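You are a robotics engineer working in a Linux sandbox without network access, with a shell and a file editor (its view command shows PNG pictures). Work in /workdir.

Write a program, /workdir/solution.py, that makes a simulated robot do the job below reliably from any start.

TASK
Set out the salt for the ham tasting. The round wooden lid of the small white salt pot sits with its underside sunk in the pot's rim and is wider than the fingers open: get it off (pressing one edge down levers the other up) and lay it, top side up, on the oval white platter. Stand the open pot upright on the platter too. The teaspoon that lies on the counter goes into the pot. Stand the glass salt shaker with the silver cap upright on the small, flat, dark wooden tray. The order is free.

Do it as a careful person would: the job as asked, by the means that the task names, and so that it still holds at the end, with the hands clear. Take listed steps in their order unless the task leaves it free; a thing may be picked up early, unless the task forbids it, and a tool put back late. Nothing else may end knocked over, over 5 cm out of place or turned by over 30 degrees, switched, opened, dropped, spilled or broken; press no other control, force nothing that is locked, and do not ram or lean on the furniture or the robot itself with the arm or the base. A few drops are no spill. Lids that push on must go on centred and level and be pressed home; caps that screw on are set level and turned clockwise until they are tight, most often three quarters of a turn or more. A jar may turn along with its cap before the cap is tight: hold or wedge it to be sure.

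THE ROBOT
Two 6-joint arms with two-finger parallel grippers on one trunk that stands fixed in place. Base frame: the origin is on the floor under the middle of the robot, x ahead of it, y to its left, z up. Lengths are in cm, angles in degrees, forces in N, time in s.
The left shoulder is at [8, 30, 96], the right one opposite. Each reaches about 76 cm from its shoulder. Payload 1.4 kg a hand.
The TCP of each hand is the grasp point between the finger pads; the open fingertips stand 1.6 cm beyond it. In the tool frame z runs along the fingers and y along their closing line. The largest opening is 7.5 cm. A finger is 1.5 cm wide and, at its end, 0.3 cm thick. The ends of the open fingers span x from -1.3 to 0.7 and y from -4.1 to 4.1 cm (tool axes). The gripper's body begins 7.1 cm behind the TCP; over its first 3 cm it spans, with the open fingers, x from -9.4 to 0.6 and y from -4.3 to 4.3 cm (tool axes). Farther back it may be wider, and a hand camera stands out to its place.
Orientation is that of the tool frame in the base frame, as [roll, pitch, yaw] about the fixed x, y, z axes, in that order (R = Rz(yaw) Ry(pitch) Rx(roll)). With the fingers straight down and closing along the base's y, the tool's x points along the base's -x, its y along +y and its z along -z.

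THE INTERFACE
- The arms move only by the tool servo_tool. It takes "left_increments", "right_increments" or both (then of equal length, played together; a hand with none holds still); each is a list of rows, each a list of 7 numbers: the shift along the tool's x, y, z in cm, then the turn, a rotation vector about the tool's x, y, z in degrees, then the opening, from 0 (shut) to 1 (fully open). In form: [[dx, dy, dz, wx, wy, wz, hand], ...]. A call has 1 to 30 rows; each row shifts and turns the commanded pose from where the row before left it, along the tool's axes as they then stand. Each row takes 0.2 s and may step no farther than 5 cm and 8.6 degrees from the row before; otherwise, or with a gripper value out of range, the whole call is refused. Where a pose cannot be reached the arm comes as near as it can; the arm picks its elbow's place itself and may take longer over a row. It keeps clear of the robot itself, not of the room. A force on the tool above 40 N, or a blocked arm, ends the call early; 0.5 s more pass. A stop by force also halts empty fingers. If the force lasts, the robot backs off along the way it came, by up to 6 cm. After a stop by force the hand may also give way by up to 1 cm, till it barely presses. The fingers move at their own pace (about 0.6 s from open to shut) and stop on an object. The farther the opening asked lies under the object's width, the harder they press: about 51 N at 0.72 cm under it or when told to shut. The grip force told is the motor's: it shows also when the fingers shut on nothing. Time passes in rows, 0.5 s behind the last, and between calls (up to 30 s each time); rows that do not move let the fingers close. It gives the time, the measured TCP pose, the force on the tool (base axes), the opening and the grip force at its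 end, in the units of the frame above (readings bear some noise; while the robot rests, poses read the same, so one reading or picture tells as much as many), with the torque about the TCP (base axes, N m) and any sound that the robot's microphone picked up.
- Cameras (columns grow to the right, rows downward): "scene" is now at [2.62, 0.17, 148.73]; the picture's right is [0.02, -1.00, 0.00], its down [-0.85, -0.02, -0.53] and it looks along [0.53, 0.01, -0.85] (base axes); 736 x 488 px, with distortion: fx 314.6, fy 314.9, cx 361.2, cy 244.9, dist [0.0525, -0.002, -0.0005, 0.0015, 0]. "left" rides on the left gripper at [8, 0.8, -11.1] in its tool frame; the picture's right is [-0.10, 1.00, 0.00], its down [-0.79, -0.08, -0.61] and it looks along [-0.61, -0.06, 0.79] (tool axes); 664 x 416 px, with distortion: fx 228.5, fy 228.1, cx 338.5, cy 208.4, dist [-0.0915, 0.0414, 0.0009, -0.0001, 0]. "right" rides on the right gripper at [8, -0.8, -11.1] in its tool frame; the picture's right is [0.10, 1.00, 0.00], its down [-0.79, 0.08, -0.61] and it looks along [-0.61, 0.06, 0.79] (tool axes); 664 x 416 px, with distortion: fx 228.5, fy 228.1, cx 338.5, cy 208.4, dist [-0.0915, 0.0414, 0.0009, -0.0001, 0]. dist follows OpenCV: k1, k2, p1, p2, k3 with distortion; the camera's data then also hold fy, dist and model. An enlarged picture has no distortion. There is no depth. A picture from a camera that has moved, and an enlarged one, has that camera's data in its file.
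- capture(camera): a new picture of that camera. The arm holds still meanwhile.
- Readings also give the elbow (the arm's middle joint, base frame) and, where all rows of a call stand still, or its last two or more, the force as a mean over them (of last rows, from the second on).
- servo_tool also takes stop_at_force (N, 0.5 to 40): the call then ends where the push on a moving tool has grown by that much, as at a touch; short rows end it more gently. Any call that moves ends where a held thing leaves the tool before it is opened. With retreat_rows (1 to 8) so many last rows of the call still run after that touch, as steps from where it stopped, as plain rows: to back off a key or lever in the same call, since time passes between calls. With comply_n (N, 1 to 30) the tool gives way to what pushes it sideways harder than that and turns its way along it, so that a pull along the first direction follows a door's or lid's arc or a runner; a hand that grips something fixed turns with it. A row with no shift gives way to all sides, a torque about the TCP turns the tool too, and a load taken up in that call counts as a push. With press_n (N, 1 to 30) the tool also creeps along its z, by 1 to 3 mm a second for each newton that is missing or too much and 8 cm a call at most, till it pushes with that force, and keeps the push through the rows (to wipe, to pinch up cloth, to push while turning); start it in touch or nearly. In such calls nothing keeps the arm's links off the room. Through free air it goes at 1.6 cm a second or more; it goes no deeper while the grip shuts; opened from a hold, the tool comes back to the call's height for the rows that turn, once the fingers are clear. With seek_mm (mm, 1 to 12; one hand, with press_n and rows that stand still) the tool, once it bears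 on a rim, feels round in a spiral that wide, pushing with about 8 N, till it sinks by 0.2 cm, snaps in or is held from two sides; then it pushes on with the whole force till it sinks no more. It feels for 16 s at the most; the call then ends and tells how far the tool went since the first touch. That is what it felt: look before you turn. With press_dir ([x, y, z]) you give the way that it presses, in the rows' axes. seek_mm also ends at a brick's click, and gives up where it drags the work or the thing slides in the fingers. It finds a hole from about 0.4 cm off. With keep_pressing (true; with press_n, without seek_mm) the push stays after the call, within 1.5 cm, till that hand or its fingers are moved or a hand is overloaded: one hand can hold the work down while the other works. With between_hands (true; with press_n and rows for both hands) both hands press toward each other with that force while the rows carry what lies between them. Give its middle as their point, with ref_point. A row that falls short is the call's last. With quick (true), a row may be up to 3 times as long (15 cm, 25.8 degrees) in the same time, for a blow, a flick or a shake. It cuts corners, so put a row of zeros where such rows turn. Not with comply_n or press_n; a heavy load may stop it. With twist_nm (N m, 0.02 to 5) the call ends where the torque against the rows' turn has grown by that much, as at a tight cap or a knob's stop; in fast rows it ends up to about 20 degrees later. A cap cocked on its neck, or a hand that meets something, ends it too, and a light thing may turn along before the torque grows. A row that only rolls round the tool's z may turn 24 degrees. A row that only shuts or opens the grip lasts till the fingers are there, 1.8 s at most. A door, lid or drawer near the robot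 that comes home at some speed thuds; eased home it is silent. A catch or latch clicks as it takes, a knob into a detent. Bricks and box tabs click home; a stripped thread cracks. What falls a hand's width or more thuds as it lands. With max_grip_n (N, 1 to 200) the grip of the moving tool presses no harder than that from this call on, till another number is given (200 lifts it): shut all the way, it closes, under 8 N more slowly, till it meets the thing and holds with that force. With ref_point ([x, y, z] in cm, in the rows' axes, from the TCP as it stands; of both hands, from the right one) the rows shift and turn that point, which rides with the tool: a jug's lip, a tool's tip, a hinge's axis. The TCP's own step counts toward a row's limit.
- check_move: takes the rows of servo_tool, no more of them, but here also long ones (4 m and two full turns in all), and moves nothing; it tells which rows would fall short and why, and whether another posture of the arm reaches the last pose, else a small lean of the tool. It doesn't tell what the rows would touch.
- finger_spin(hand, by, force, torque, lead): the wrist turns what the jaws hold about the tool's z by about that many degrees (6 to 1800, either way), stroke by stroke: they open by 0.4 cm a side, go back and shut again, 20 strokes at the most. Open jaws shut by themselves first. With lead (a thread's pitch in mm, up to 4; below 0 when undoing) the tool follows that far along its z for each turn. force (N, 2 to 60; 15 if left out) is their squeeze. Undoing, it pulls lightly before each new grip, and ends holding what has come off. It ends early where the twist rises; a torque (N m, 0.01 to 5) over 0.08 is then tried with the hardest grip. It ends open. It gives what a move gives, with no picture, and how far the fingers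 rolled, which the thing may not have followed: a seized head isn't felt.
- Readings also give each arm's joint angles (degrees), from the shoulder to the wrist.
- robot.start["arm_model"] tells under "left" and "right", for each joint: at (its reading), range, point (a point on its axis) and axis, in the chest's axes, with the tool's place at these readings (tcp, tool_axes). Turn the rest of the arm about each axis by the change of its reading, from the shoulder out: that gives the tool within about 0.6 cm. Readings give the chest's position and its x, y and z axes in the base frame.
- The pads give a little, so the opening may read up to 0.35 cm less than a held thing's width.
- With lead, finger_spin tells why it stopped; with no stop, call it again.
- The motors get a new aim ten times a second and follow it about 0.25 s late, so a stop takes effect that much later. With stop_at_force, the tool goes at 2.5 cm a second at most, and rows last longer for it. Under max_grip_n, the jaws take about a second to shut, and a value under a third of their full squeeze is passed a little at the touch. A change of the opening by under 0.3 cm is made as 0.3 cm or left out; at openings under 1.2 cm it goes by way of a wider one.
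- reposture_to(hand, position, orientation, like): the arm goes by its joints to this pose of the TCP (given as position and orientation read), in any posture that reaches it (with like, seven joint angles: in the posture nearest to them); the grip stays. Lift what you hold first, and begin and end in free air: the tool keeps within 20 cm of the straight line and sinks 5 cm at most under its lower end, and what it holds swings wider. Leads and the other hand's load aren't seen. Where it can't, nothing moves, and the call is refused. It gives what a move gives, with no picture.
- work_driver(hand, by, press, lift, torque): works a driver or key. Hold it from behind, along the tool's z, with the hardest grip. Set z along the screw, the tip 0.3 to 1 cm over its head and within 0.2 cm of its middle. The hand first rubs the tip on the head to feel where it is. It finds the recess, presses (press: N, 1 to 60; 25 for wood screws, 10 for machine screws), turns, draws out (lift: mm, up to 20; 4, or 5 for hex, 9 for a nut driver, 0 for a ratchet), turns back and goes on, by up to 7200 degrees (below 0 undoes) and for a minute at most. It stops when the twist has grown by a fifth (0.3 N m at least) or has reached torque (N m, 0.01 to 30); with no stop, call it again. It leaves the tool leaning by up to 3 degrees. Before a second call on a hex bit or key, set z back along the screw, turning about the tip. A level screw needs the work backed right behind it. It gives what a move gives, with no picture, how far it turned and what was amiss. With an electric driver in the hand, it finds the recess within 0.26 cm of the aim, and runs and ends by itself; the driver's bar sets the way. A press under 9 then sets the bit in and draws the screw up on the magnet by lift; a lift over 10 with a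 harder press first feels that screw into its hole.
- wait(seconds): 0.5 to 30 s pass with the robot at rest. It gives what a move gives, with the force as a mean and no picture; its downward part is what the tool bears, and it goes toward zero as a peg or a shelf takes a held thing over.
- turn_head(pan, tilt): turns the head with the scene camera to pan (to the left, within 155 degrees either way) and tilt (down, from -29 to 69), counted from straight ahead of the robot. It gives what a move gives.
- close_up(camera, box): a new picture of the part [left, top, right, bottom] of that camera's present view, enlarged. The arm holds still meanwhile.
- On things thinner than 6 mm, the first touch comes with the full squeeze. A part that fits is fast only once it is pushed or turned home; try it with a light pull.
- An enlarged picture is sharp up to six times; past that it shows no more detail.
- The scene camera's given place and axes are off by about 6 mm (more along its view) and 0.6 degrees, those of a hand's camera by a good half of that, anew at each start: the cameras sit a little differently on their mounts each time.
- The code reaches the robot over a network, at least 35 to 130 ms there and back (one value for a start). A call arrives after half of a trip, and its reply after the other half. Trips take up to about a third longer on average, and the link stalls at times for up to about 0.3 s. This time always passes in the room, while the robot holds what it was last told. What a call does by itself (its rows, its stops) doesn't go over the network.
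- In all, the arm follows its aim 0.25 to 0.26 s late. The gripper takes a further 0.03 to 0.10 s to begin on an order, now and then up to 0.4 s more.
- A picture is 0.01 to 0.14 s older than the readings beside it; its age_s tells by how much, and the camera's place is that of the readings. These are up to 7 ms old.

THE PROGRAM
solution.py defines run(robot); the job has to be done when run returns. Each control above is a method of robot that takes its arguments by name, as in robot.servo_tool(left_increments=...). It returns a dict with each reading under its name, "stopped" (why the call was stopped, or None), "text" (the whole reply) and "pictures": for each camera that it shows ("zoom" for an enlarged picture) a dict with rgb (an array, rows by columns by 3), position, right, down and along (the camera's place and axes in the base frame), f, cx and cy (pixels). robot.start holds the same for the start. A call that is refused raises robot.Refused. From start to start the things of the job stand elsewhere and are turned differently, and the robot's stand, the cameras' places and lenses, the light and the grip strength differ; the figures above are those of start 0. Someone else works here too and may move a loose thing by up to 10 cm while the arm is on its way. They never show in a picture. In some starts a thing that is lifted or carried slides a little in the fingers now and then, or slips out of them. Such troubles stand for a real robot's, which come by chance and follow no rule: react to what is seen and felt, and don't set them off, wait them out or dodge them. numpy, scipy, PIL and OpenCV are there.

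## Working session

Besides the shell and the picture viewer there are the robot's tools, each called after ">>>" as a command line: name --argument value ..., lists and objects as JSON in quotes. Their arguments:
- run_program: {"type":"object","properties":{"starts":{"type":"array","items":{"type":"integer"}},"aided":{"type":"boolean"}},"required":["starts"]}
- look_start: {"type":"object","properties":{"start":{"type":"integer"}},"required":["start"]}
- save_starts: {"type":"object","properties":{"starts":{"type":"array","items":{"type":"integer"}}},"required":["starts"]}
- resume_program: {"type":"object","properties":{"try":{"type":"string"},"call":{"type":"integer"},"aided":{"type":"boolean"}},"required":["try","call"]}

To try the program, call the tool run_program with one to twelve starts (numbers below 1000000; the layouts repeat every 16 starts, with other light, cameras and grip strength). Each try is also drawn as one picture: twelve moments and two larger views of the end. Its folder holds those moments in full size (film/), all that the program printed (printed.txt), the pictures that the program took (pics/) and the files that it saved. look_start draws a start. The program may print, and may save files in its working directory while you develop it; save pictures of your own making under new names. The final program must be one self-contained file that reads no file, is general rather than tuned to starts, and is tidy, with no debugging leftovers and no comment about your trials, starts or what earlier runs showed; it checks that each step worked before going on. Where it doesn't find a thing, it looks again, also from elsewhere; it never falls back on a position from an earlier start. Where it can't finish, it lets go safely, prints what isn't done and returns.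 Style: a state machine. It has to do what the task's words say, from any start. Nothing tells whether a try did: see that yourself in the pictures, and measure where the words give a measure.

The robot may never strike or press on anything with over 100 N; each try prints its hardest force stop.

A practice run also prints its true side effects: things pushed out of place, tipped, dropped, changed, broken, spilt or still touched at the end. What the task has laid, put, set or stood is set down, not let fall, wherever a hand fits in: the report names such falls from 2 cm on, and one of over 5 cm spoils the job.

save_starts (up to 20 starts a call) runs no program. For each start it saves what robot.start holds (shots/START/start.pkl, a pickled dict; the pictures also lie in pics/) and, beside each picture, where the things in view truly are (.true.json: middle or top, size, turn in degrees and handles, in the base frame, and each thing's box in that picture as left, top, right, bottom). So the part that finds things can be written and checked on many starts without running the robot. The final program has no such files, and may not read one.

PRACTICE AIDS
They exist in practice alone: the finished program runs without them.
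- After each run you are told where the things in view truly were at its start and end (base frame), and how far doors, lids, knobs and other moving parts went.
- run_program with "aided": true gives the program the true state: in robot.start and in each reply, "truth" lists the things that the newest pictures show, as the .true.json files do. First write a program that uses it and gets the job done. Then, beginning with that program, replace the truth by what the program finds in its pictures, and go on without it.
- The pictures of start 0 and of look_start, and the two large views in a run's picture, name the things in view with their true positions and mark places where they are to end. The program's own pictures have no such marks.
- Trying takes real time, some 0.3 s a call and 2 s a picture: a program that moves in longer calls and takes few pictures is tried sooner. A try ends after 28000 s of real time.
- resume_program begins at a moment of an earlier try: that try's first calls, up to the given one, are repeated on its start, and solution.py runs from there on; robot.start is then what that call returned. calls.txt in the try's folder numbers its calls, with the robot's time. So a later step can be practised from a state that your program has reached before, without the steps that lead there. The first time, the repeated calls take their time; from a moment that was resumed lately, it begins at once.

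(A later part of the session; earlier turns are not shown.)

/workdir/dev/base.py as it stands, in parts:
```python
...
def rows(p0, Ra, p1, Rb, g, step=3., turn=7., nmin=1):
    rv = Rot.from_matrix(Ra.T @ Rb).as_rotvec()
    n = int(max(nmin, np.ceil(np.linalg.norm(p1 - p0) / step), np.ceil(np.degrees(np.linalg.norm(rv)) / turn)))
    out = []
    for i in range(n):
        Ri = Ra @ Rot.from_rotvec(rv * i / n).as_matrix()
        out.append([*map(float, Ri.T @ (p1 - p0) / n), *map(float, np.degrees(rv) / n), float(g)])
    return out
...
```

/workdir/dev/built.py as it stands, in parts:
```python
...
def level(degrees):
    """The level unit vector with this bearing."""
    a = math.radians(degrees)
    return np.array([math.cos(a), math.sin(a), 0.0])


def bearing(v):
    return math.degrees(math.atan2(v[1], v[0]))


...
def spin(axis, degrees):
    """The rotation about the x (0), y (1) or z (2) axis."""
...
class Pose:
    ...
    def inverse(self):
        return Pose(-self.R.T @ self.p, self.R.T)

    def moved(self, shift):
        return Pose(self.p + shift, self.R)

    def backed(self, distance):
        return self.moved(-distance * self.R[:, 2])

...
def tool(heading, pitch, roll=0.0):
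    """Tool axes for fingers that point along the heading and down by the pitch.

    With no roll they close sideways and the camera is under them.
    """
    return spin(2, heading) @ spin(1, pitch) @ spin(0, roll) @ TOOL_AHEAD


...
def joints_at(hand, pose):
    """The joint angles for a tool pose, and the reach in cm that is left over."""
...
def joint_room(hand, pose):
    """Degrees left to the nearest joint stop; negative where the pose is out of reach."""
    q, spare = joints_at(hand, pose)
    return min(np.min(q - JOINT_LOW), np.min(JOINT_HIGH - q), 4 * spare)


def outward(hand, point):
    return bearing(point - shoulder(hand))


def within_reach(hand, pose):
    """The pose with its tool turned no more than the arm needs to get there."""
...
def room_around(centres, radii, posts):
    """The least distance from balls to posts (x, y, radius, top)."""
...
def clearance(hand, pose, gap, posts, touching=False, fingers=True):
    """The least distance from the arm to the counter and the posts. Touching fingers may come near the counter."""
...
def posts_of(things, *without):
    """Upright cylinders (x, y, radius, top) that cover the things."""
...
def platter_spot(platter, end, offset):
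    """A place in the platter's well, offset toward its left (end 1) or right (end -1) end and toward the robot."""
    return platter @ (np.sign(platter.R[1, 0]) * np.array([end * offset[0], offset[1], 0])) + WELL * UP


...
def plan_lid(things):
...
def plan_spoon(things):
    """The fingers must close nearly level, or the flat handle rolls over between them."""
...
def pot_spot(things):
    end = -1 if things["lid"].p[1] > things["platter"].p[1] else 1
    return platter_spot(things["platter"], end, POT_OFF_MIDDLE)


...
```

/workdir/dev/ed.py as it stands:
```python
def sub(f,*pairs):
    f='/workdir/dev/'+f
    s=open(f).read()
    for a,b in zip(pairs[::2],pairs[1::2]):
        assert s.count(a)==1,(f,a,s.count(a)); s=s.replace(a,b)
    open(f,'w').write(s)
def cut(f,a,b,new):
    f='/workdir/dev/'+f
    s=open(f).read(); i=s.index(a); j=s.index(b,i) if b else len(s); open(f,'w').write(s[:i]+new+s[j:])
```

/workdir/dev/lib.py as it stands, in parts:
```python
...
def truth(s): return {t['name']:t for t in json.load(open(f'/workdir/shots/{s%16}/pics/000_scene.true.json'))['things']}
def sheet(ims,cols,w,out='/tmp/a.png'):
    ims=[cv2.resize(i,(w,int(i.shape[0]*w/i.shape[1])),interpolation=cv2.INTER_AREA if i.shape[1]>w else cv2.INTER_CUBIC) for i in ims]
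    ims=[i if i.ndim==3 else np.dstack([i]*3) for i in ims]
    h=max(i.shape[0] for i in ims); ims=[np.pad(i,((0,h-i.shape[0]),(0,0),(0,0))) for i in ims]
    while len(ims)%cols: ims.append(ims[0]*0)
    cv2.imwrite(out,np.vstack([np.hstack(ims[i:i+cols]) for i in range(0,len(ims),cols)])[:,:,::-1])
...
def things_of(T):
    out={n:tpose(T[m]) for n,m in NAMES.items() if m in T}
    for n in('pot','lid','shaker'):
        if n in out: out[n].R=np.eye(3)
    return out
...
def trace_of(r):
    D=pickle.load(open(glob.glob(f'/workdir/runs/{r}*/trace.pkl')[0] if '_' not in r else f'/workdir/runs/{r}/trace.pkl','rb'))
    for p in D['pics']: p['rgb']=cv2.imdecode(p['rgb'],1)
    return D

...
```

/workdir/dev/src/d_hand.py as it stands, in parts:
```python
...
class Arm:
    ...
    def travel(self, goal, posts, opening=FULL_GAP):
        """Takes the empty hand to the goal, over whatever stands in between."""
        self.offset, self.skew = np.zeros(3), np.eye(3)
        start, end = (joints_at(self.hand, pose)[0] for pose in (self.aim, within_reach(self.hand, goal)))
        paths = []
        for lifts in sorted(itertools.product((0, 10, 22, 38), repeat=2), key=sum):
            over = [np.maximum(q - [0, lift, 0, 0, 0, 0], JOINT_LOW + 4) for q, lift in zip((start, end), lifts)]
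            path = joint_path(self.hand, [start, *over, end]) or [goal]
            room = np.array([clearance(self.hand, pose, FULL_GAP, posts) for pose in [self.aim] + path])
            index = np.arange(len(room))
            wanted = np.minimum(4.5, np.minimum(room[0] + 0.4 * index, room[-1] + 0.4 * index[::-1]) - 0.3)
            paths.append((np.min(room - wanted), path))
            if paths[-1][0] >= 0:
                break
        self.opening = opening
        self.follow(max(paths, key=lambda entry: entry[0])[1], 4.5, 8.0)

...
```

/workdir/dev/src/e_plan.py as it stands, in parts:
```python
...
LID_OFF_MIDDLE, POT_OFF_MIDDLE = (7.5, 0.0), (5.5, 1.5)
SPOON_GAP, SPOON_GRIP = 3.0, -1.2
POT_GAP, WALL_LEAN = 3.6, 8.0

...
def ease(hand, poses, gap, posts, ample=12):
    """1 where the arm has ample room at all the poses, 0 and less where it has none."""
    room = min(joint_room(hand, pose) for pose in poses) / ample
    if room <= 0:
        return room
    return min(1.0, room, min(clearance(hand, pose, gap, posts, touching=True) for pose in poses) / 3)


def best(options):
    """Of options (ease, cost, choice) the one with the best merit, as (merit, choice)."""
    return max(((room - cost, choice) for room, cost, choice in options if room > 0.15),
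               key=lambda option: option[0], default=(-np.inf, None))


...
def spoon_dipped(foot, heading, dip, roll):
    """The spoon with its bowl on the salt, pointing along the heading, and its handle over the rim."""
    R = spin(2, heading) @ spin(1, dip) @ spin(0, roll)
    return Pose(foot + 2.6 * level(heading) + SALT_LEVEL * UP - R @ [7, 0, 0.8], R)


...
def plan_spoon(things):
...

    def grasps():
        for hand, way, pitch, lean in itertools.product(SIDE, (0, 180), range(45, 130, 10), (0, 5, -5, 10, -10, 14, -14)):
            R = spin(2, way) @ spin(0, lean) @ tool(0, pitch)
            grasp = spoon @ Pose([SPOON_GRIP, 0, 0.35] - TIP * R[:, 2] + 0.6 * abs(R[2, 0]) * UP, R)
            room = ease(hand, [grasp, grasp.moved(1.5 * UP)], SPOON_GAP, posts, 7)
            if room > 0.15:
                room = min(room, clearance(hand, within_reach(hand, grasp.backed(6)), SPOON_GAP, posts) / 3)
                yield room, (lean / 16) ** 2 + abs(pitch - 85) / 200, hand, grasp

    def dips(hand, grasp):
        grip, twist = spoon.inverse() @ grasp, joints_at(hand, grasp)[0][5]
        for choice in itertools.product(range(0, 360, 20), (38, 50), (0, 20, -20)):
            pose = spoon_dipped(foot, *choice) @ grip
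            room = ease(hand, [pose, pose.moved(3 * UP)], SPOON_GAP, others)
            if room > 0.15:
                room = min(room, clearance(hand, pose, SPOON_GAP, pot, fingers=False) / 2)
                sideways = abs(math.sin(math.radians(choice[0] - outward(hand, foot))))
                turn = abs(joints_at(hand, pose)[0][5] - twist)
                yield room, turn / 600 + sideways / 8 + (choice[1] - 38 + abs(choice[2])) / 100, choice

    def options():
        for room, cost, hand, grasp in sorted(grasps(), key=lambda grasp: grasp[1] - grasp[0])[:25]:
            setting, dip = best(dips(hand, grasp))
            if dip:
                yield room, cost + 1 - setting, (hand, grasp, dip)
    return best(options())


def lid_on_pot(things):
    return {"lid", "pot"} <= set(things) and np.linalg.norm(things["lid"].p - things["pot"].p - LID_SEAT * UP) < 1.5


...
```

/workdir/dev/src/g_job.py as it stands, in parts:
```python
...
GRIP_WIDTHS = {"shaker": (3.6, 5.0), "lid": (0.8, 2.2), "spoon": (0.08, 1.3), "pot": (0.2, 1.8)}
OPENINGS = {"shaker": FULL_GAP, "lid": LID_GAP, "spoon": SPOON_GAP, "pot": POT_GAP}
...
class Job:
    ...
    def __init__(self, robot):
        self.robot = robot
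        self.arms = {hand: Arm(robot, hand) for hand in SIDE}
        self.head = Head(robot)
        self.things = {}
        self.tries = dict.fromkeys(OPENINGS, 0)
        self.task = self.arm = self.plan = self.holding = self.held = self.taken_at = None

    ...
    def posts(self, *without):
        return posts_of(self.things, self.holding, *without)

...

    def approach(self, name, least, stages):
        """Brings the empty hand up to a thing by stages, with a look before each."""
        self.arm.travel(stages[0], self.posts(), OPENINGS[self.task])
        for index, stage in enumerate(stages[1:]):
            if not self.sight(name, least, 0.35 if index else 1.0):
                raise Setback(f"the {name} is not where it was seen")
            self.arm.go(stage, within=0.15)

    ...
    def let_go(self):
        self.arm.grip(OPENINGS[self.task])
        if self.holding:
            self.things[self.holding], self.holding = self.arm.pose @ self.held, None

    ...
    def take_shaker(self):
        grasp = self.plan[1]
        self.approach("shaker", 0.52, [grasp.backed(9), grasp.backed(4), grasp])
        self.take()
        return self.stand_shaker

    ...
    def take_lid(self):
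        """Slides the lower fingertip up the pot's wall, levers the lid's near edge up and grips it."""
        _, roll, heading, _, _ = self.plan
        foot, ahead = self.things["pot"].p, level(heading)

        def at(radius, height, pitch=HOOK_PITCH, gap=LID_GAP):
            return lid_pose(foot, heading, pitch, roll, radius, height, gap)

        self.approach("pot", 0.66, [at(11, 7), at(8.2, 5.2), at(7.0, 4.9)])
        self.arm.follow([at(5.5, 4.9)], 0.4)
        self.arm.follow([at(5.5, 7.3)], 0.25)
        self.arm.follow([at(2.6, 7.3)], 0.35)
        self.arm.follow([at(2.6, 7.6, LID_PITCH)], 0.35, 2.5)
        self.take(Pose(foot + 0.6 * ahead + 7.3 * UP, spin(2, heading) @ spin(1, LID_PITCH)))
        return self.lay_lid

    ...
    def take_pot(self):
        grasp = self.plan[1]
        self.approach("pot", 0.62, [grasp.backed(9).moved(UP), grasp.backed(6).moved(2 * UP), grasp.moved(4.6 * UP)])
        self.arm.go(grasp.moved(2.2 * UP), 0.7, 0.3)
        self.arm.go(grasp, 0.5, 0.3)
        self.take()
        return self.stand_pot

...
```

View /tmp/a.png

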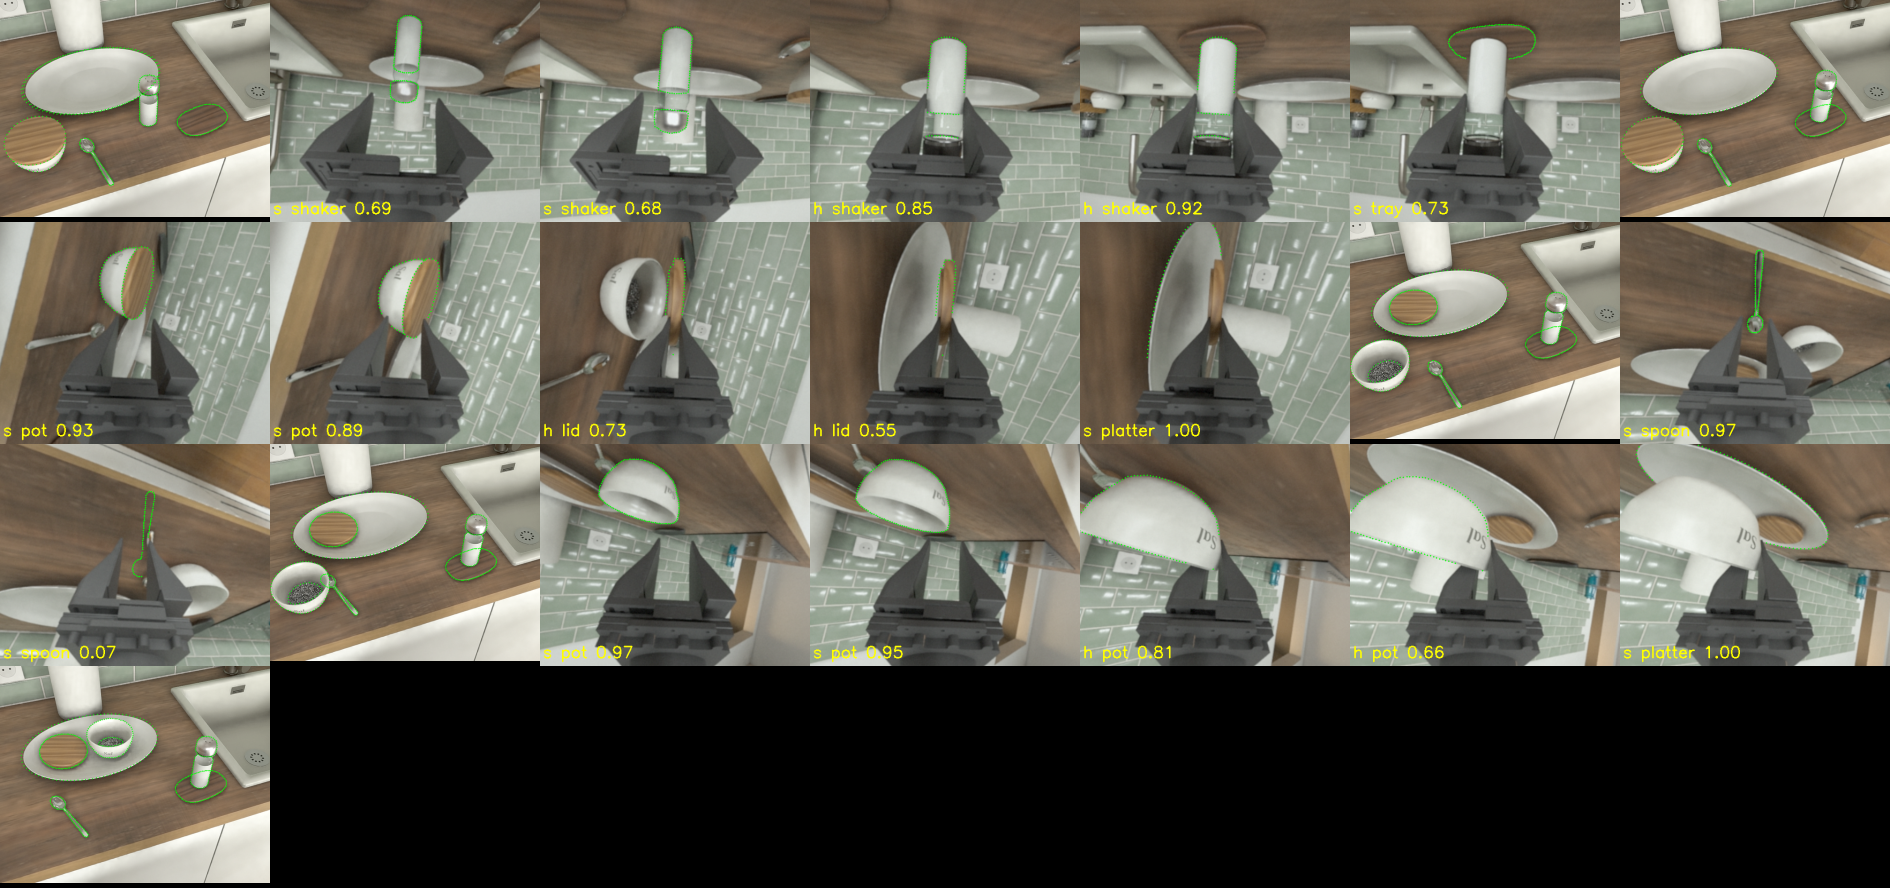

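```bash
cd /workdir/dev; cat > p6.py <<'E'
from lib import *
import multiprocessing as mp, time
def cases(n):
    rng=np.random.default_rng(1); out=[]
    for s in range(16):
        th=things_of(truth(s)); m,pl=plan_lid(th); end=pl[4]
        th['lid']=Pose(platter_spot(th['platter'],end,LID_OFF_MIDDLE)); th['shaker']=th['tray'].moved(TRAY_TOP*UP)
        th['spoon']=Pose([*th['spoon'].p[:2],90],th['spoon'].R); k=0
        while k<n:
            sp=Pose(th['spoon'].p+rng.uniform(4,10)*level(rng.uniform(0,360)),spin(2,rng.uniform(-20,20))@th['spoon'].R)
            pts=sp@[[x,0,.5] for x in range(-7,8)]; pot=th['pot'].moved([1.1,.5,0])
            if pts[:,0].min()<37 or room_around(pts,0.,[(*pot.p[:2],5.5,96),(*th['tray'].p[:2],5.5,91)]+posts_of({'platter':th['platter']}))<.3: continue
            out.append((s,dict(th,spoon=sp,pot=pot))); k+=1
    return out
def one(c):
    s,th=c; t=time.time(); a=plan_spoon(th); t1=time.time()-t; b=plan_spoon(dict(th,pot=Pose(pot_spot(th))))
    return s,a[0],b[0],t1,time.time()-t-t1
if __name__=='__main__':
    C=cases(int(sys.argv[1]))
    with mp.Pool(2) as P: o=np.array(P.map(one,C))
    print('none on counter',np.sum(np.isinf(o[:,1])),'none on platter',np.sum(np.isinf(o[:,2])),'neither',np.sum(np.isinf(o[:,1])&np.isinf(o[:,2])),'of',len(o),'time',o[:,3:].max(0))
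    print('counter merits',np.sort(o[:,1])[:30]); print('platter merits',np.sort(o[:,2])[::4])
    for c,r in zip(C,o):
        if np.isinf(r[1]): th=c[1]; print(c[0],th['spoon'].p[:2],round(bearing(th['spoon'].R[:,0])),'pot %.1f shaker %.1f'%tuple(np.linalg.norm((th['spoon']@[SPOON_GRIP,0,0]-th[n].p)[:2]) for n in('pot','shaker')),'%.2f'%r[2])
E
time python p6.py 6
```

```text
none on counter 1 none on platter 19 neither 1 of 96 time [1.2  0.83]
counter merits [ -inf -0.74 -0.43 -0.42 -0.27 -0.26 -0.22 -0.21 -0.05 -0.03  0.02  0.04  0.11  0.14  0.21  0.26  0.27  0.31  0.35  0.35  0.35  0.36  0.37  0.4   0.4   0.43  0.46  0.46  0.46  0.47]
platter merits [ -inf  -inf  -inf  -inf  -inf -0.87 -0.65 -0.29 -0.14  0.04  0.18  0.33  0.36  0.47  0.5   0.53  0.55  0.6   0.63  0.67  0.68  0.69  0.71  0.73]
6 [50.69 -5.12] -94 pot 16.9 shaker 27.8 -inf
real	1m11.262s
user	2m10.321s
sys	0m0.100s
```

```bash
cd /workdir/dev; cat > p7.py <<'E'
from p6 import *
D=trace_of('025_start51'); S=[{n:Pose(*v) for n,v in r['things'].items()} for r in D['recs'] if r['tag']=='survey']
def why(th):
    spoon=th['spoon']; posts=posts_of(th,'spoon','tray'); rows=[]
    for hand,way,pitch,lean in itertools.product(SIDE,(0,180),range(45,130,10),(0,5,-5,10,-10,14,-14,20,-20)):
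        R=spin(2,way)@spin(0,lean)@tool(0,pitch); g=spoon@Pose([SPOON_GRIP,0,.35]-TIP*R[:,2]+.6*abs(R[2,0])*UP,R)
        j=min(joint_room(hand,p) for p in(g,g.moved(1.5*UP))); c=min(clearance(hand,p,SPOON_GAP,posts,True) for p in(g,g.moved(1.5*UP))); c2=clearance(hand,within_reach(hand,g.backed(6)),SPOON_GAP,posts)
        rows.append((round(min(j/7,c/3,c2/3),2),hand,way,pitch,lean,round(j),round(c,1),round(c2,1)))
    for r in sorted(rows)[::-1][:7]: print(' ',*r)
if __name__=='__main__':
    for th in S[-2:]: print(th['spoon'].p,th['pot'].p); why(th)
    for s,th in cases(6):
        if s==6 and abs(th['spoon'].p[0]-50.69)<.02: print('L6',th['pot'].p,th['platter'].p); why(th)
E
python p7.py
```

```text
[49.98 -2.62 90.  ] [51.46  4.52 90.  ]
  0.12 left 180 125 -10 1 0.4 3.7
  0.11 left 180 125 -5 7 0.3 3.5
  0.1 left 180 125 5 8 0.3 3.1
  0.1 left 180 125 0 8 0.3 3.3
  0.09 right 0 45 20 58 0.3 4.1
  0.09 left 180 125 20 9 0.3 2.6
  0.09 left 180 125 14 8 0.3 2.8
[49.95 -2.63 90.  ] [ 68.08 -17.74  90.6 ]
  1.98 right 0 65 5 18 5.9 5.9
  1.96 right 0 65 0 16 5.9 6.1
  1.94 right 0 65 -5 15 5.8 5.9
  1.91 right 0 65 10 20 6.0 5.7
  1.87 right 0 65 -10 13 5.7 5.7
  1.84 right 0 65 14 21 6.0 5.5
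  1.79 left 0 75 -20 13 5.6 5.4
L6 [46.7 12.5 90. ] [65.1 -5.  90. ]
  0.03 right 180 85 -20 10 0.1 4.6
  0.02 right 180 75 -20 20 0.0 4.5
  0.01 left 0 65 20 14 0.0 4.2
  -0.0 right 180 65 -20 30 -0.0 4.4
  -0.0 left 0 75 20 5 -0.0 4.5
  -0.01 right 180 85 -14 1 -0.0 4.4
  -0.02 right 180 55 -20 39 -0.0 4.0
```

```bash
cd /workdir/dev; python - <<'E'
from ed import *
sub('src/e_plan.py','SPOON_GAP, SPOON_GRIP = 3.0, -1.2\n','SPOON_GRIPS = ((-1.2, 3.0, 0.0), (-1.2, 2.0, 0.3), (-3.2, 2.0, 0.4), (0.6, 2.0, 0.4))  # place on the handle, opening, cost\n')
cut('src/e_plan.py','    def grasps():','def lid_on_pot','''    def grasps():
        for hand, way, pitch, lean in itertools.product(SIDE, (0, 180), range(45, 130, 10), (0, 5, -5, 10, -10, 14, -14)):
            R = spin(2, way) @ spin(0, lean) @ tool(0, pitch)
            for place, gap, cost in SPOON_GRIPS:
                grasp = spoon @ Pose([place, 0, 0.35] - TIP * R[:, 2] + 0.6 * abs(R[2, 0]) * UP, R)
                room = ease(hand, [grasp, grasp.moved(1.5 * UP)], gap, posts, 7)
                if room > 0.15:
                    room = min(room, clearance(hand, within_reach(hand, grasp.backed(6)), gap, posts) / 3)
                    yield room, cost + (lean / 16) ** 2 + abs(pitch - 85) / 200, hand, grasp, gap

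    def dips(hand, grasp, gap):
        grip, twist = spoon.inverse() @ grasp, joints_at(hand, grasp)[0][5]
        for choice in itertools.product(range(0, 360, 20), (38, 50), (0, 20, -20, 40, -40)):
            pose = spoon_dipped(foot, *choice) @ grip
            room = ease(hand, [pose, pose.moved(3 * UP)], gap, others)
            if room > 0.15:
                room = min(room, clearance(hand, pose, gap, pot, fingers=False) / 2)
                sideways = abs(math.sin(math.radians(choice[0] - outward(hand, foot))))
                turn = abs(joints_at(hand, pose)[0][5] - twist)
                yield room, turn / 600 + sideways / 8 + (choice[1] - 38) / 100 + (choice[2] / 45) ** 2, choice

    def options():
        for room, cost, hand, grasp, gap in sorted(grasps(), key=lambda grasp: grasp[1] - grasp[0]):
            setting, dip = best(dips(hand, grasp, gap))
            if dip:
                yield room, cost + 1 - setting, (hand, grasp, dip, gap)
    return best(itertools.islice(options(), 25))


''')
sub('p6.py','SPOON_GRIP','-1.2')
E
time python p6.py 6; python - <<'E'
import sys; sys.path.insert(0,'/workdir/dev')
from lib import *
D=trace_of('025_start51'); S=[{n:Pose(*v) for n,v in r['things'].items()} for r in D['recs'] if r['tag']=='survey']
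for th in S[-2:]:
    m,p=plan_spoon(th); print(m,p and (p[0],(th['spoon'].inverse()@p[1]).p,p[1].R[:,2],p[2:]))
E
```

```text
Traceback (most recent call last):
  File "/workdir/dev/p6.py", line 1, in <module>
    from lib import *
  File "/workdir/dev/lib.py", line 2, in <module>
    for f in sorted(glob.glob('/workdir/dev/src/*.py')): exec(compile(open(f).read(),f,'exec'))
                                                         ~~~~^^^^^^^^^^^^^^^^^^^^^^^^^^^^^^^^^^
  File "/workdir/dev/src/g_job.py", line 5, in <module>
    OPENINGS = {"shaker": FULL_GAP, "lid": LID_GAP, "spoon": SPOON_GAP, "pot": POT_GAP}
                                                             ^^^^^^^^^
NameError: name 'SPOON_GAP' is not defined. Did you mean: 'SPOON_GRIPS'?

real	0m0.472s
user	0m0.557s
sys	0m0.104s
Traceback (most recent call last):
  File "<stdin>", line 2, in <module>
  File "/workdir/dev/lib.py", line 2, in <module>
    for f in sorted(glob.glob('/workdir/dev/src/*.py')): exec(compile(open(f).read(),f,'exec'))
                                                         ~~~~^^^^^^^^^^^^^^^^^^^^^^^^^^^^^^^^^^
  File "/workdir/dev/src/g_job.py", line 5, in <module>
    OPENINGS = {"shaker": FULL_GAP, "lid": LID_GAP, "spoon": SPOON_GAP, "pot": POT_GAP}
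                                                             ^^^^^^^^^
NameError: name 'SPOON_GAP' is not defined. Did you mean: 'SPOON_GRIPS'?
```

```bash
cd /workdir/dev; python - <<'E'
from ed import *
sub('src/g_job.py','OPENINGS = {"shaker": FULL_GAP, "lid": LID_GAP, "spoon": SPOON_GAP, "pot": POT_GAP}\n','',
'dict.fromkeys(OPENINGS, 0)\n','dict.fromkeys(GRIP_WIDTHS, 0)\n        self.opening = FULL_GAP\n',
'def approach(self, name, least, stages):','def approach(self, name, least, opening, stages):',
'        self.arm.travel(stages[0], self.posts(), OPENINGS[self.task])','        self.opening = opening\n        self.arm.travel(stages[0], self.posts(), opening)',
'self.arm.grip(OPENINGS[self.task])','self.arm.grip(self.opening)',
'"shaker", 0.52, [','"shaker", 0.52, FULL_GAP, [',
'"pot", 0.66, [','"pot", 0.66, LID_GAP, [',
'''        grasp = self.plan[1]
        self.approach("spoon", 0.65, [''','''        _, grasp, _, gap = self.plan
        self.approach("spoon", 0.65, gap, [''',
'''self.approach("pot", 0.62, [grasp.backed(9).moved(UP), grasp.backed(6).moved(2 * UP), grasp.moved(4.6 * UP)])''',
'''stages = [grasp.backed(9).moved(UP), grasp.backed(6).moved(2 * UP), grasp.moved(4.6 * UP)]
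        self.approach("pot", 0.62, POT_GAP, stages)''')
E
time python p6.py 6; python - <<'E'
import sys; sys.path.insert(0,'/workdir/dev')
from lib import *
D=trace_of('025_start51'); S=[{n:Pose(*v) for n,v in r['things'].items()} for r in D['recs'] if r['tag']=='survey']
for th in S[-2:]:
    m,p=plan_spoon(th); print(m,p and (p[0],(th['spoon'].inverse()@p[1]).p,p[1].R[:,2],p[2:]))
E
```

```text
none on counter 0 none on platter 1 neither 0 of 96 time [2.95 4.18]
counter merits [-1.96 -0.47 -0.43 -0.41 -0.22 -0.21 -0.13 -0.12 -0.05 -0.03  0.02  0.04  0.14  0.16  0.21  0.27  0.28  0.31  0.35  0.35  0.35  0.36  0.37  0.4   0.4   0.43  0.46  0.46  0.46  0.47]
platter merits [ -inf -0.73 -0.68 -0.46 -0.32 -0.23 -0.21 -0.18 -0.09  0.04  0.18  0.33  0.36  0.47  0.5   0.53  0.55  0.6   0.63  0.67  0.68  0.69  0.71  0.73]
-0.46978415215530833 ('left', array([-4.06,  0.11,  1.92]), array([ 0.56,  0.14, -0.82]), ((20, 38, -20), 2.0))
-0.7853771985308002 ('right', array([-1.83, -0.24,  1.94]), array([ 0.33,  0.3 , -0.89]), ((300, 38, 40), 3.0))
real	2m57.575s
user	5m34.277s
sys	0m0.148s
```

>>> resume_program --try "025_start51" --call 94 --aided true

```text
start 51: the program ran to its end; ended at 322 s after 103 calls; force stops 0; side effects: none; picture: runs/026_start51/film.png
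truly, at the start (base frame, cm): salt bowl lid middle [50.0, 4.2, 96.4], turned -90.0 degrees; serving platter middle [69.5, -12.8, 91.4], turned -90.0 degrees; teaspoon middle [44.6, -7.1, 90.7], turned 13.0 degrees; salt bowl middle [50.0, 4.2, 93.0], turned -90.0 degrees; salt shaker middle [52.5, -22.2, 96.1], turned 124.0 degrees; mill tray middle [47.9, -34.8, 90.4], turned -81.0 degrees; salt shaker cap middle [52.5, -22.2, 102.6], turned 124.0 degrees; hob four zone key middle [45.8, 53.8, 90.6], slid to -0.0 (shut 0.0, open 0.2)
truly, at the end (base frame, cm): salt bowl lid middle [70.4, -5.2, 91.7], turned -103.0 degrees; serving platter middle [69.5, -12.8, 91.4], turned -90.0 degrees; teaspoon middle [65.2, -16.9, 95.5], turned -27.0 degrees; salt bowl middle [68.1, -18.0, 93.6], turned -135.0 degrees; salt shaker middle [48.9, -34.6, 97.0], turned 109.0 degrees; mill tray middle [47.9, -34.8, 90.4], turned -81.0 degrees; salt shaker cap middle [48.9, -34.6, 103.5], turned 109.0 degrees
truly, parts that move: hob four zone key slides from 0 (shut) to 2 (open) mm: -0 at the start, -0 to -0 on the way, -0 at the end; linen top drawer slides from 0 (shut) to 410 (open) mm: 0 at the start, 0 to 0 on the way, 0 at the end; hob three zone key slides from 0 (shut) to 2 (open) mm: -0 at the start, -0 to -0 on the way, -0 at the end; hob two zone key slides from 0 (shut) to 2 (open) mm: -0 at the start, -0 to -0 on the way, -0 at the end; hob one zone key slides from 0 (shut) to 2 (open) mm: -0 at the start, -0 to -0 on the way, -0 at the end; hob plus key slides from 0 (shut) to 2 (open) mm: -0 at the start, -0 to -0 on the way, -0 at the end; hob minus key slides from 0 (shut) to 2 (open) mm: -0 at the start, -0 to -0 on the way, -0 at the end
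```

>>> resume_program --try "025_start51" --call 138 --aided true

```text
start 51: the program ran to its end; ended at 320 s after 54 calls; force stops 0; side effects: none; picture: runs/027_start51/film.png
truly, at the start (base frame, cm): salt bowl lid middle [50.0, 4.2, 96.4], turned -90.0 degrees; serving platter middle [69.5, -12.8, 91.4], turned -90.0 degrees; teaspoon middle [44.6, -7.1, 90.7], turned 13.0 degrees; salt bowl middle [50.0, 4.2, 93.0], turned -90.0 degrees; salt shaker middle [52.5, -22.2, 96.1], turned 124.0 degrees; mill tray middle [47.9, -34.8, 90.4], turned -81.0 degrees; salt shaker cap middle [52.5, -22.2, 102.6], turned 124.0 degrees; hob four zone key middle [45.8, 53.8, 90.6], slid to -0.0 (shut 0.0, open 0.2)
truly, at the end (base frame, cm): salt bowl lid middle [70.4, -5.2, 91.7], turned -102.0 degrees; serving platter middle [69.5, -12.8, 91.4], turned -90.0 degrees; teaspoon middle [65.8, -14.1, 95.9], turned -69.0 degrees; salt bowl middle [68.0, -17.6, 93.6], turned -95.0 degrees; salt shaker middle [48.9, -34.6, 97.0], turned 109.0 degrees; mill tray middle [47.9, -34.8, 90.4], turned -81.0 degrees; hob four zone key middle [45.8, 53.8, 90.6], slid to -0.0 (shut 0.0, open 0.2); hob three zone key middle [45.8, 57.8, 90.6], slid to -0.0 (shut 0.0, open 0.2); salt shaker cap middle [48.9, -34.6, 103.5], turned 109.0 degrees; hob two zone key middle [45.8, 61.8, 90.6], slid to -0.0 (shut 0.0, open 0.2); hob one zone key middle [45.8, 65.8, 90.6], slid to -0.0 (shut 0.0, open 0.2); hob plus key middle [45.8, 71.8, 90.6], slid to -0.0 (shut 0.0, open 0.2)
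truly, parts that move: hob four zone key slides from 0 (shut) to 2 (open) mm: -0 at the start, -0 to -0 on the way, -0 at the end; hob three zone key slides from 0 (shut) to 2 (open) mm: -0 at the start, -0 to -0 on the way, -0 at the end; hob two zone key slides from 0 (shut) to 2 (open) mm: -0 at the start, -0 to -0 on the way, -0 at the end; hob one zone key slides from 0 (shut) to 2 (open) mm: -0 at the start, -0 to -0 on the way, -0 at the end; hob plus key slides from 0 (shut) to 2 (open) mm: -0 at the start, -0 to -0 on the way, -0 at the end; linen top drawer slides from 0 (shut) to 410 (open) mm: 0 at the start, 0 to 0 on the way, 0 at the end; hob minus key slides from 0 (shut) to 2 (open) mm: -0 at the start, -0 to -0 on the way, -0 at the end
```

```bash
cd /workdir/dev; for r in 026 027; do grep -v '^$' ../runs/${r}_start51/printed.txt | grep -v '^      bowl' | cut -c1-170; done; python - <<'E'
from lib import *
sheet([cv2.imread(f'../runs/{r}_start51/seq.png')[:,:,::-1] for r in('026','027')],1,1890)
E
```

```text
survey t168 c11 plat 0.96 plat 0.93 shak 0.84 pot 0.41- pot 0.81 lid 1.00 spoo 0.94 tray 0.92 | err 0.3 0.3 0.4 0.6 0.5/2 0.5
  sight spoon t187 c15 q0.75 d [-0.57  0.17  0.46] rot [-1.  0.  2.] gap 2.00 poon [49.6 -2.5 90.7] t13
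  sight spoon t192 c20 q0.71 d [-0.17 -0.16  0.06] rot [-0.  0. -0.] gap 2.00 poon [49.6 -2.5 90.7] t13
  held spoon t212 c39 q0.79 d [ 0.54 -0.08 -0.94] rot [-1. -4.  0.] gap 0.67 -> [50.1 -2.4 93.3] t5 poon [49.7 -2.4 92.4] t12
  held spoon t219 c43 q0.54 d [0.06 0.04 0.04] rot [-0.  1.  0.] gap 0.67 -> [ 52.2   4.7 102.4] t41 poon [ 51.3   4.1 101.8] t45
  sight pot t219 c43 q0.77 d [0.62 0.99 0.17] rot [ 1. -1.  0.] gap 0.67 bowl [51.2  5.2 93. ] t0
survey t242 c57 plat 0.93 shak 0.86 pot 0.42- pot 0.82 lid 1.00 spoo 0.46- tray 0.88 dipp 0.73 | err 0.3 0.3 0.4 0.6 0.8/-2 0.5
  sight pot t256 c59 q0.99 d [-0.46 -0.18 -0.7 ] rot [-1.  1. -0.] gap 3.57 bowl [51.2  5.2 93. ] t0
  sight pot t261 c64 q0.97 d [0.23 0.15 0.06] rot [-0.  0. -0.] gap 3.57 bowl [51.2  5.2 93. ] t0
  held pot t276 c78 q0.97 d [-0.31 -0.14  0.37] rot [1. 0. 2.] gap 0.87 -> [51.4  4.3 95.2] t5 bowl [50.7  4.7 95.1] t4
  held pot t290 c87 q0.64 d [0.05 0.01 0.12] rot [-0.  0.  1.] gap 0.87 -> [ 60.  -18.2  98.3] t5 bowl [ 59.2 -17.8  98.7] t3
  sight platter t290 c87 q1.00 d [-0.13  0.13 -0.47] rot [-1.  1.  1.] gap 0.87 tter [ 69.5 -12.8  91.4] t0
survey t316 c103 plat 0.97 shak 0.86 pot 0.47- pot 0.84 lid 1.00 spoo 0.54- tray 0.90 dipp 0.55 | err 0.2 0.3 0.4 0.6 1.0/-4 0.2
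The salt is set out.
survey t242 c11 plat 0.92 plat 0.96 shak 0.84 pot 0.40- pot 0.83 lid 1.00 spoo 0.88 tray 0.89 | err 0.3 0.3 0.4 0.6 0.5/3 0.2
  sight spoon t261 c15 q0.92 d [-0.44 -0.36 -0.42] rot [-2.  1.  2.] gap 3.02 poon [49.6 -2.5 90.7] t13
  sight spoon t265 c19 q0.90 d [ 0.14 -0.18  0.07] rot [-0. -0.  0.] gap 3.02 poon [49.6 -2.5 90.7] t13
  held spoon t279 c32 q0.84 d [-0.02 -0.02  0.08] rot [1. 0. 1.] gap 0.52 -> [49.9 -2.3 92.5] t1 poon [49.6 -2.2 92.6] t14
  held spoon t291 c39 q0.71 d [-0.51  0.01  0.97] rot [ 5. -6.  0.] gap 0.52 -> [ 68.6 -17.6 102. ] t47 poon [ 67.5 -17.1 103. ] t46
  sight pot t291 c39 q0.61 d [0.05 0.13 0.25] rot [-0.  0.  0.] gap 0.52 bowl [ 68.  -17.6  93.6] t0
survey t313 c54 plat 0.97 shak 0.84 pot 0.41- pot 0.82 lid 0.99 spoo 0.44- tray 0.87 dipp 0.78 | err 0.2 0.3 0.4 0.6 0.7/-3 0.2
The salt is set out.
```

View /tmp/a.png

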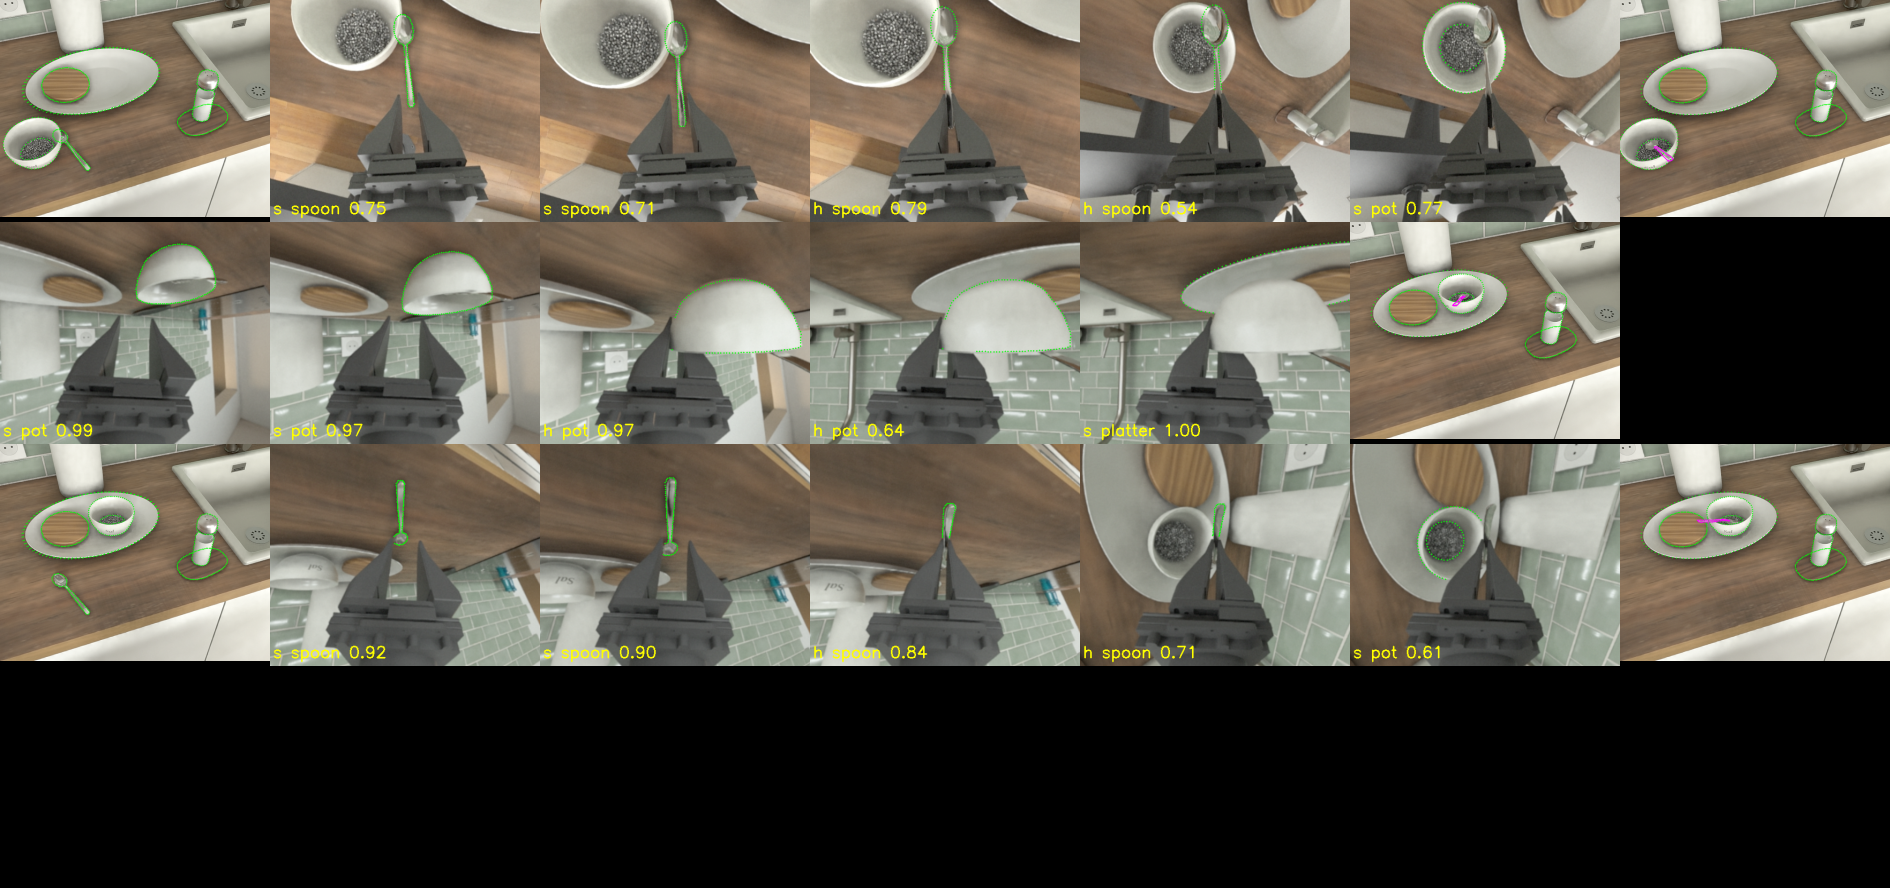

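```bash
cd /workdir/dev; for r in 021_start45 022_start45; do echo == $r; grep -v '^$' ../runs/$r/printed.txt | grep -v '^      bowl' | grep -E 'held|setback|^[a-z_]+:|sound' | cut -c1-170; done; grep -v '^$' ../runs/024_start107/printed.txt; grep -h -E '^[a-z_]+: ' ../runs/01[89]*/printed.txt ../runs/02*/printed.txt | cut -c1-100| sort | uniq -c
```

```text
== 021_start45
  held shaker t45 c27 q0.94 d [ 0.07 -0.04  0.26] rot [ 1. -0. -1.] gap 4.32 -> [ 43.1 -13.   98.3] t2 aker [ 43.  -12.6  98.5] t2
  held shaker t51 c32 q0.95 d [-0.05 -0.03  0.  ] rot [-0.  1.  0.] gap 4.32 -> [ 43.  -26.8  99.5] t3 aker [ 42.8 -26.3  99.8] t2
  held lid t106 c69 q0.67 d [-0.02 -0.14  0.07] rot [ 0. -0. -2.] gap 1.12 -> [ 50.7  10.1 101. ] t18  lid [ 52.2  11.7 100.1] t21
  held lid t110 c72 q0.91 d [-0.1   0.03  0.21] rot [-1. -1. -1.] gap 1.12 -> [65.4 -2.  97.4] t16  lid [66.6 -0.6 96.6] t20
  held spoon t166 c110 q0.97 d [ 0.02 -0.05  0.02] rot [ 0. -1. -0.] gap 0.56 -> [45.3 -3.3 92.3] t0 poon [45.2 -2.7 92.3] t1
dip_spoon: the left arm stopped: stopped in row 5 (left hand): the held thing left the tool; the commanded pose is now the measured one
  setback t169 c111 tcp [43.62 -2.65 96.  ] lag [0. 0. 0.] gap 0.00 poon [44.6 -2.1 90.7] t13
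  held spoon t216 c139 q1.00 d [-0.04 -0.06 -0.02] rot [ 1. -1.  1.] gap 0.56 -> [44.6 -2.7 92.6] t0 poon [44.4 -2.  92.5] t14
  held spoon t225 c143 q0.79 d [-0.08 -0.04  1.01] rot [-5. 10. -0.] gap 0.56 -> [ 51.    9.8 101. ] t50 poon [ 51.2  11.4 102. ] t54
  held pot t279 c177 q0.83 d [-0.15  0.21  0.09] rot [-1.  0.  1.] gap 0.92 -> [50.8 10.7 95. ] t3 bowl [50.7 11.3 94.9] t2
  held pot t295 c185 q0.49 d [ 1.11 -0.09  0.91] rot [-4.  6.  5.] gap 0.40 -> [ 61. -17.  96.] t11 bowl [ 61.9 -15.9  95.8] t0
== 022_start45
  held shaker t43 c24 q0.77 d [ 0.13 -0.1   0.21] rot [ 0. -0. -0.] gap 4.32 -> [ 43.2 -13.1  98.3] t1 aker [ 43.1 -12.6  98.6] t2
  held shaker t50 c29 q0.92 d [ 0.08  0.   -0.14] rot [-0. -1.  0.] gap 4.32 -> [ 43.  -26.6  99.5] t1 aker [ 43.  -26.2  99.8] t2
  held lid t103 c64 q0.65 d [ 0.   -0.12  0.09] rot [ 0.  0. -3.] gap 1.12 -> [ 50.5  10.1 100.7] t18  lid [52.1 11.9 99.7] t21
  held lid t107 c67 q0.78 d [-0.01  0.07  0.15] rot [-1. -0.  0.] gap 1.12 -> [65.1 -2.  96.6] t17  lid [66.5 -0.4 95.8] t21
  held spoon t164 c106 q0.97 d [-0.03  0.1   0.04] rot [-0. -1.  1.] gap 0.56 -> [45.5 -3.3 92.5] t1 poon [45.3 -2.7 92.5] t1
  held spoon t174 c110 q0.52 d [0.01 0.01 0.03] rot [ 0. -0.  0.] gap 0.56 -> [ 50.2   9.9 102.2] t41 poon [ 50.5  11.1 102.3] t45
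  held pot t229 c142 q0.85 d [-0.11  0.17  0.13] rot [ 0. -0. -1.] gap 0.88 -> [50.2 10.3 95.3] t3 bowl [50.  11.1 95.2] t2
stand_pot: the right arm stopped: stopped in row 12 (right hand): the held thing left the tool; the commanded pose is now the measured one
  setback t232 c143 tcp [ 46.79  14.84 102.42] lag [0. 0. 0.] gap 0.00 bowl [48.7 15.2 93. ] t0
  held pot t277 c168 q0.77 d [0.36 0.15 0.1 ] rot [-0.  2.  2.] gap 0.96 -> [48.2 14.4 94.4] t6 bowl [48.1 15.3 94.2] t7
  held pot t295 c176 q0.55 d [-0.07  0.05 -0.16] rot [0. 3. 1.] gap 0.96 -> [ 60.7 -16.6  97.8] t7 bowl [ 60.7 -15.2  97.6] t7
dip_spoon: the right arm stopped: stopped in row 5 (right hand): the held thing left the tool; the commanded pose is now the measured one
The salt is set out.
      1 dip_spoon: the left arm stopped: stopped in row 4 (left hand): the held thing left the tool; the com
      1 dip_spoon: the left arm stopped: stopped in row 5 (left hand): the held thing left the tool; the com
      1 dip_spoon: the right arm stopped: stopped in row 5 (right hand): the held thing left the tool; the c
      1 left_elbow: [27.79, 29.9, 113.52]
      1 left_finger_gap: 7.49
      1 left_grasp_force: 0.1
      1 left_orientation: [-179.9, 39.4, -179.8]
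      1 left_position: [59.43, 29.84, 107.75]
      1 left_torque: [-0.04, 0.02, 0.07]
      1 left_wrist_force: [-0.9, -1.1, -0.7]
      1 put_back: the spoon is not in the fingers
      1 right_finger_gap: 7.49
      1 right_grasp_force: 0.1
      1 right_orientation: [-179.6, 0.4, 179.9]
      1 right_position: [30.72, -30.26, 88.46]
      1 right_torque: [0.05, 0.03, 0.0]
      1 right_wrist_force: [-0.7, -0.1, 0.4]
      1 stand_pot: the left arm has no free way for its load
      1 stand_pot: the right arm stopped: stopped in row 12 (right hand): the held thing left the tool; the 
      5 take_lid: the pot is not where it was seen
      9 take_spoon: the spoon is not in the fingers
      8 take_spoon: the spoon is not where it was seen
      1 time_s: 5.8
      1 withdraw: the left arm stopped: left hand out of reach, approached as far as the arm can
      1 withdraw: the right arm stopped: right hand out of reach, approached as far as the arm can
```

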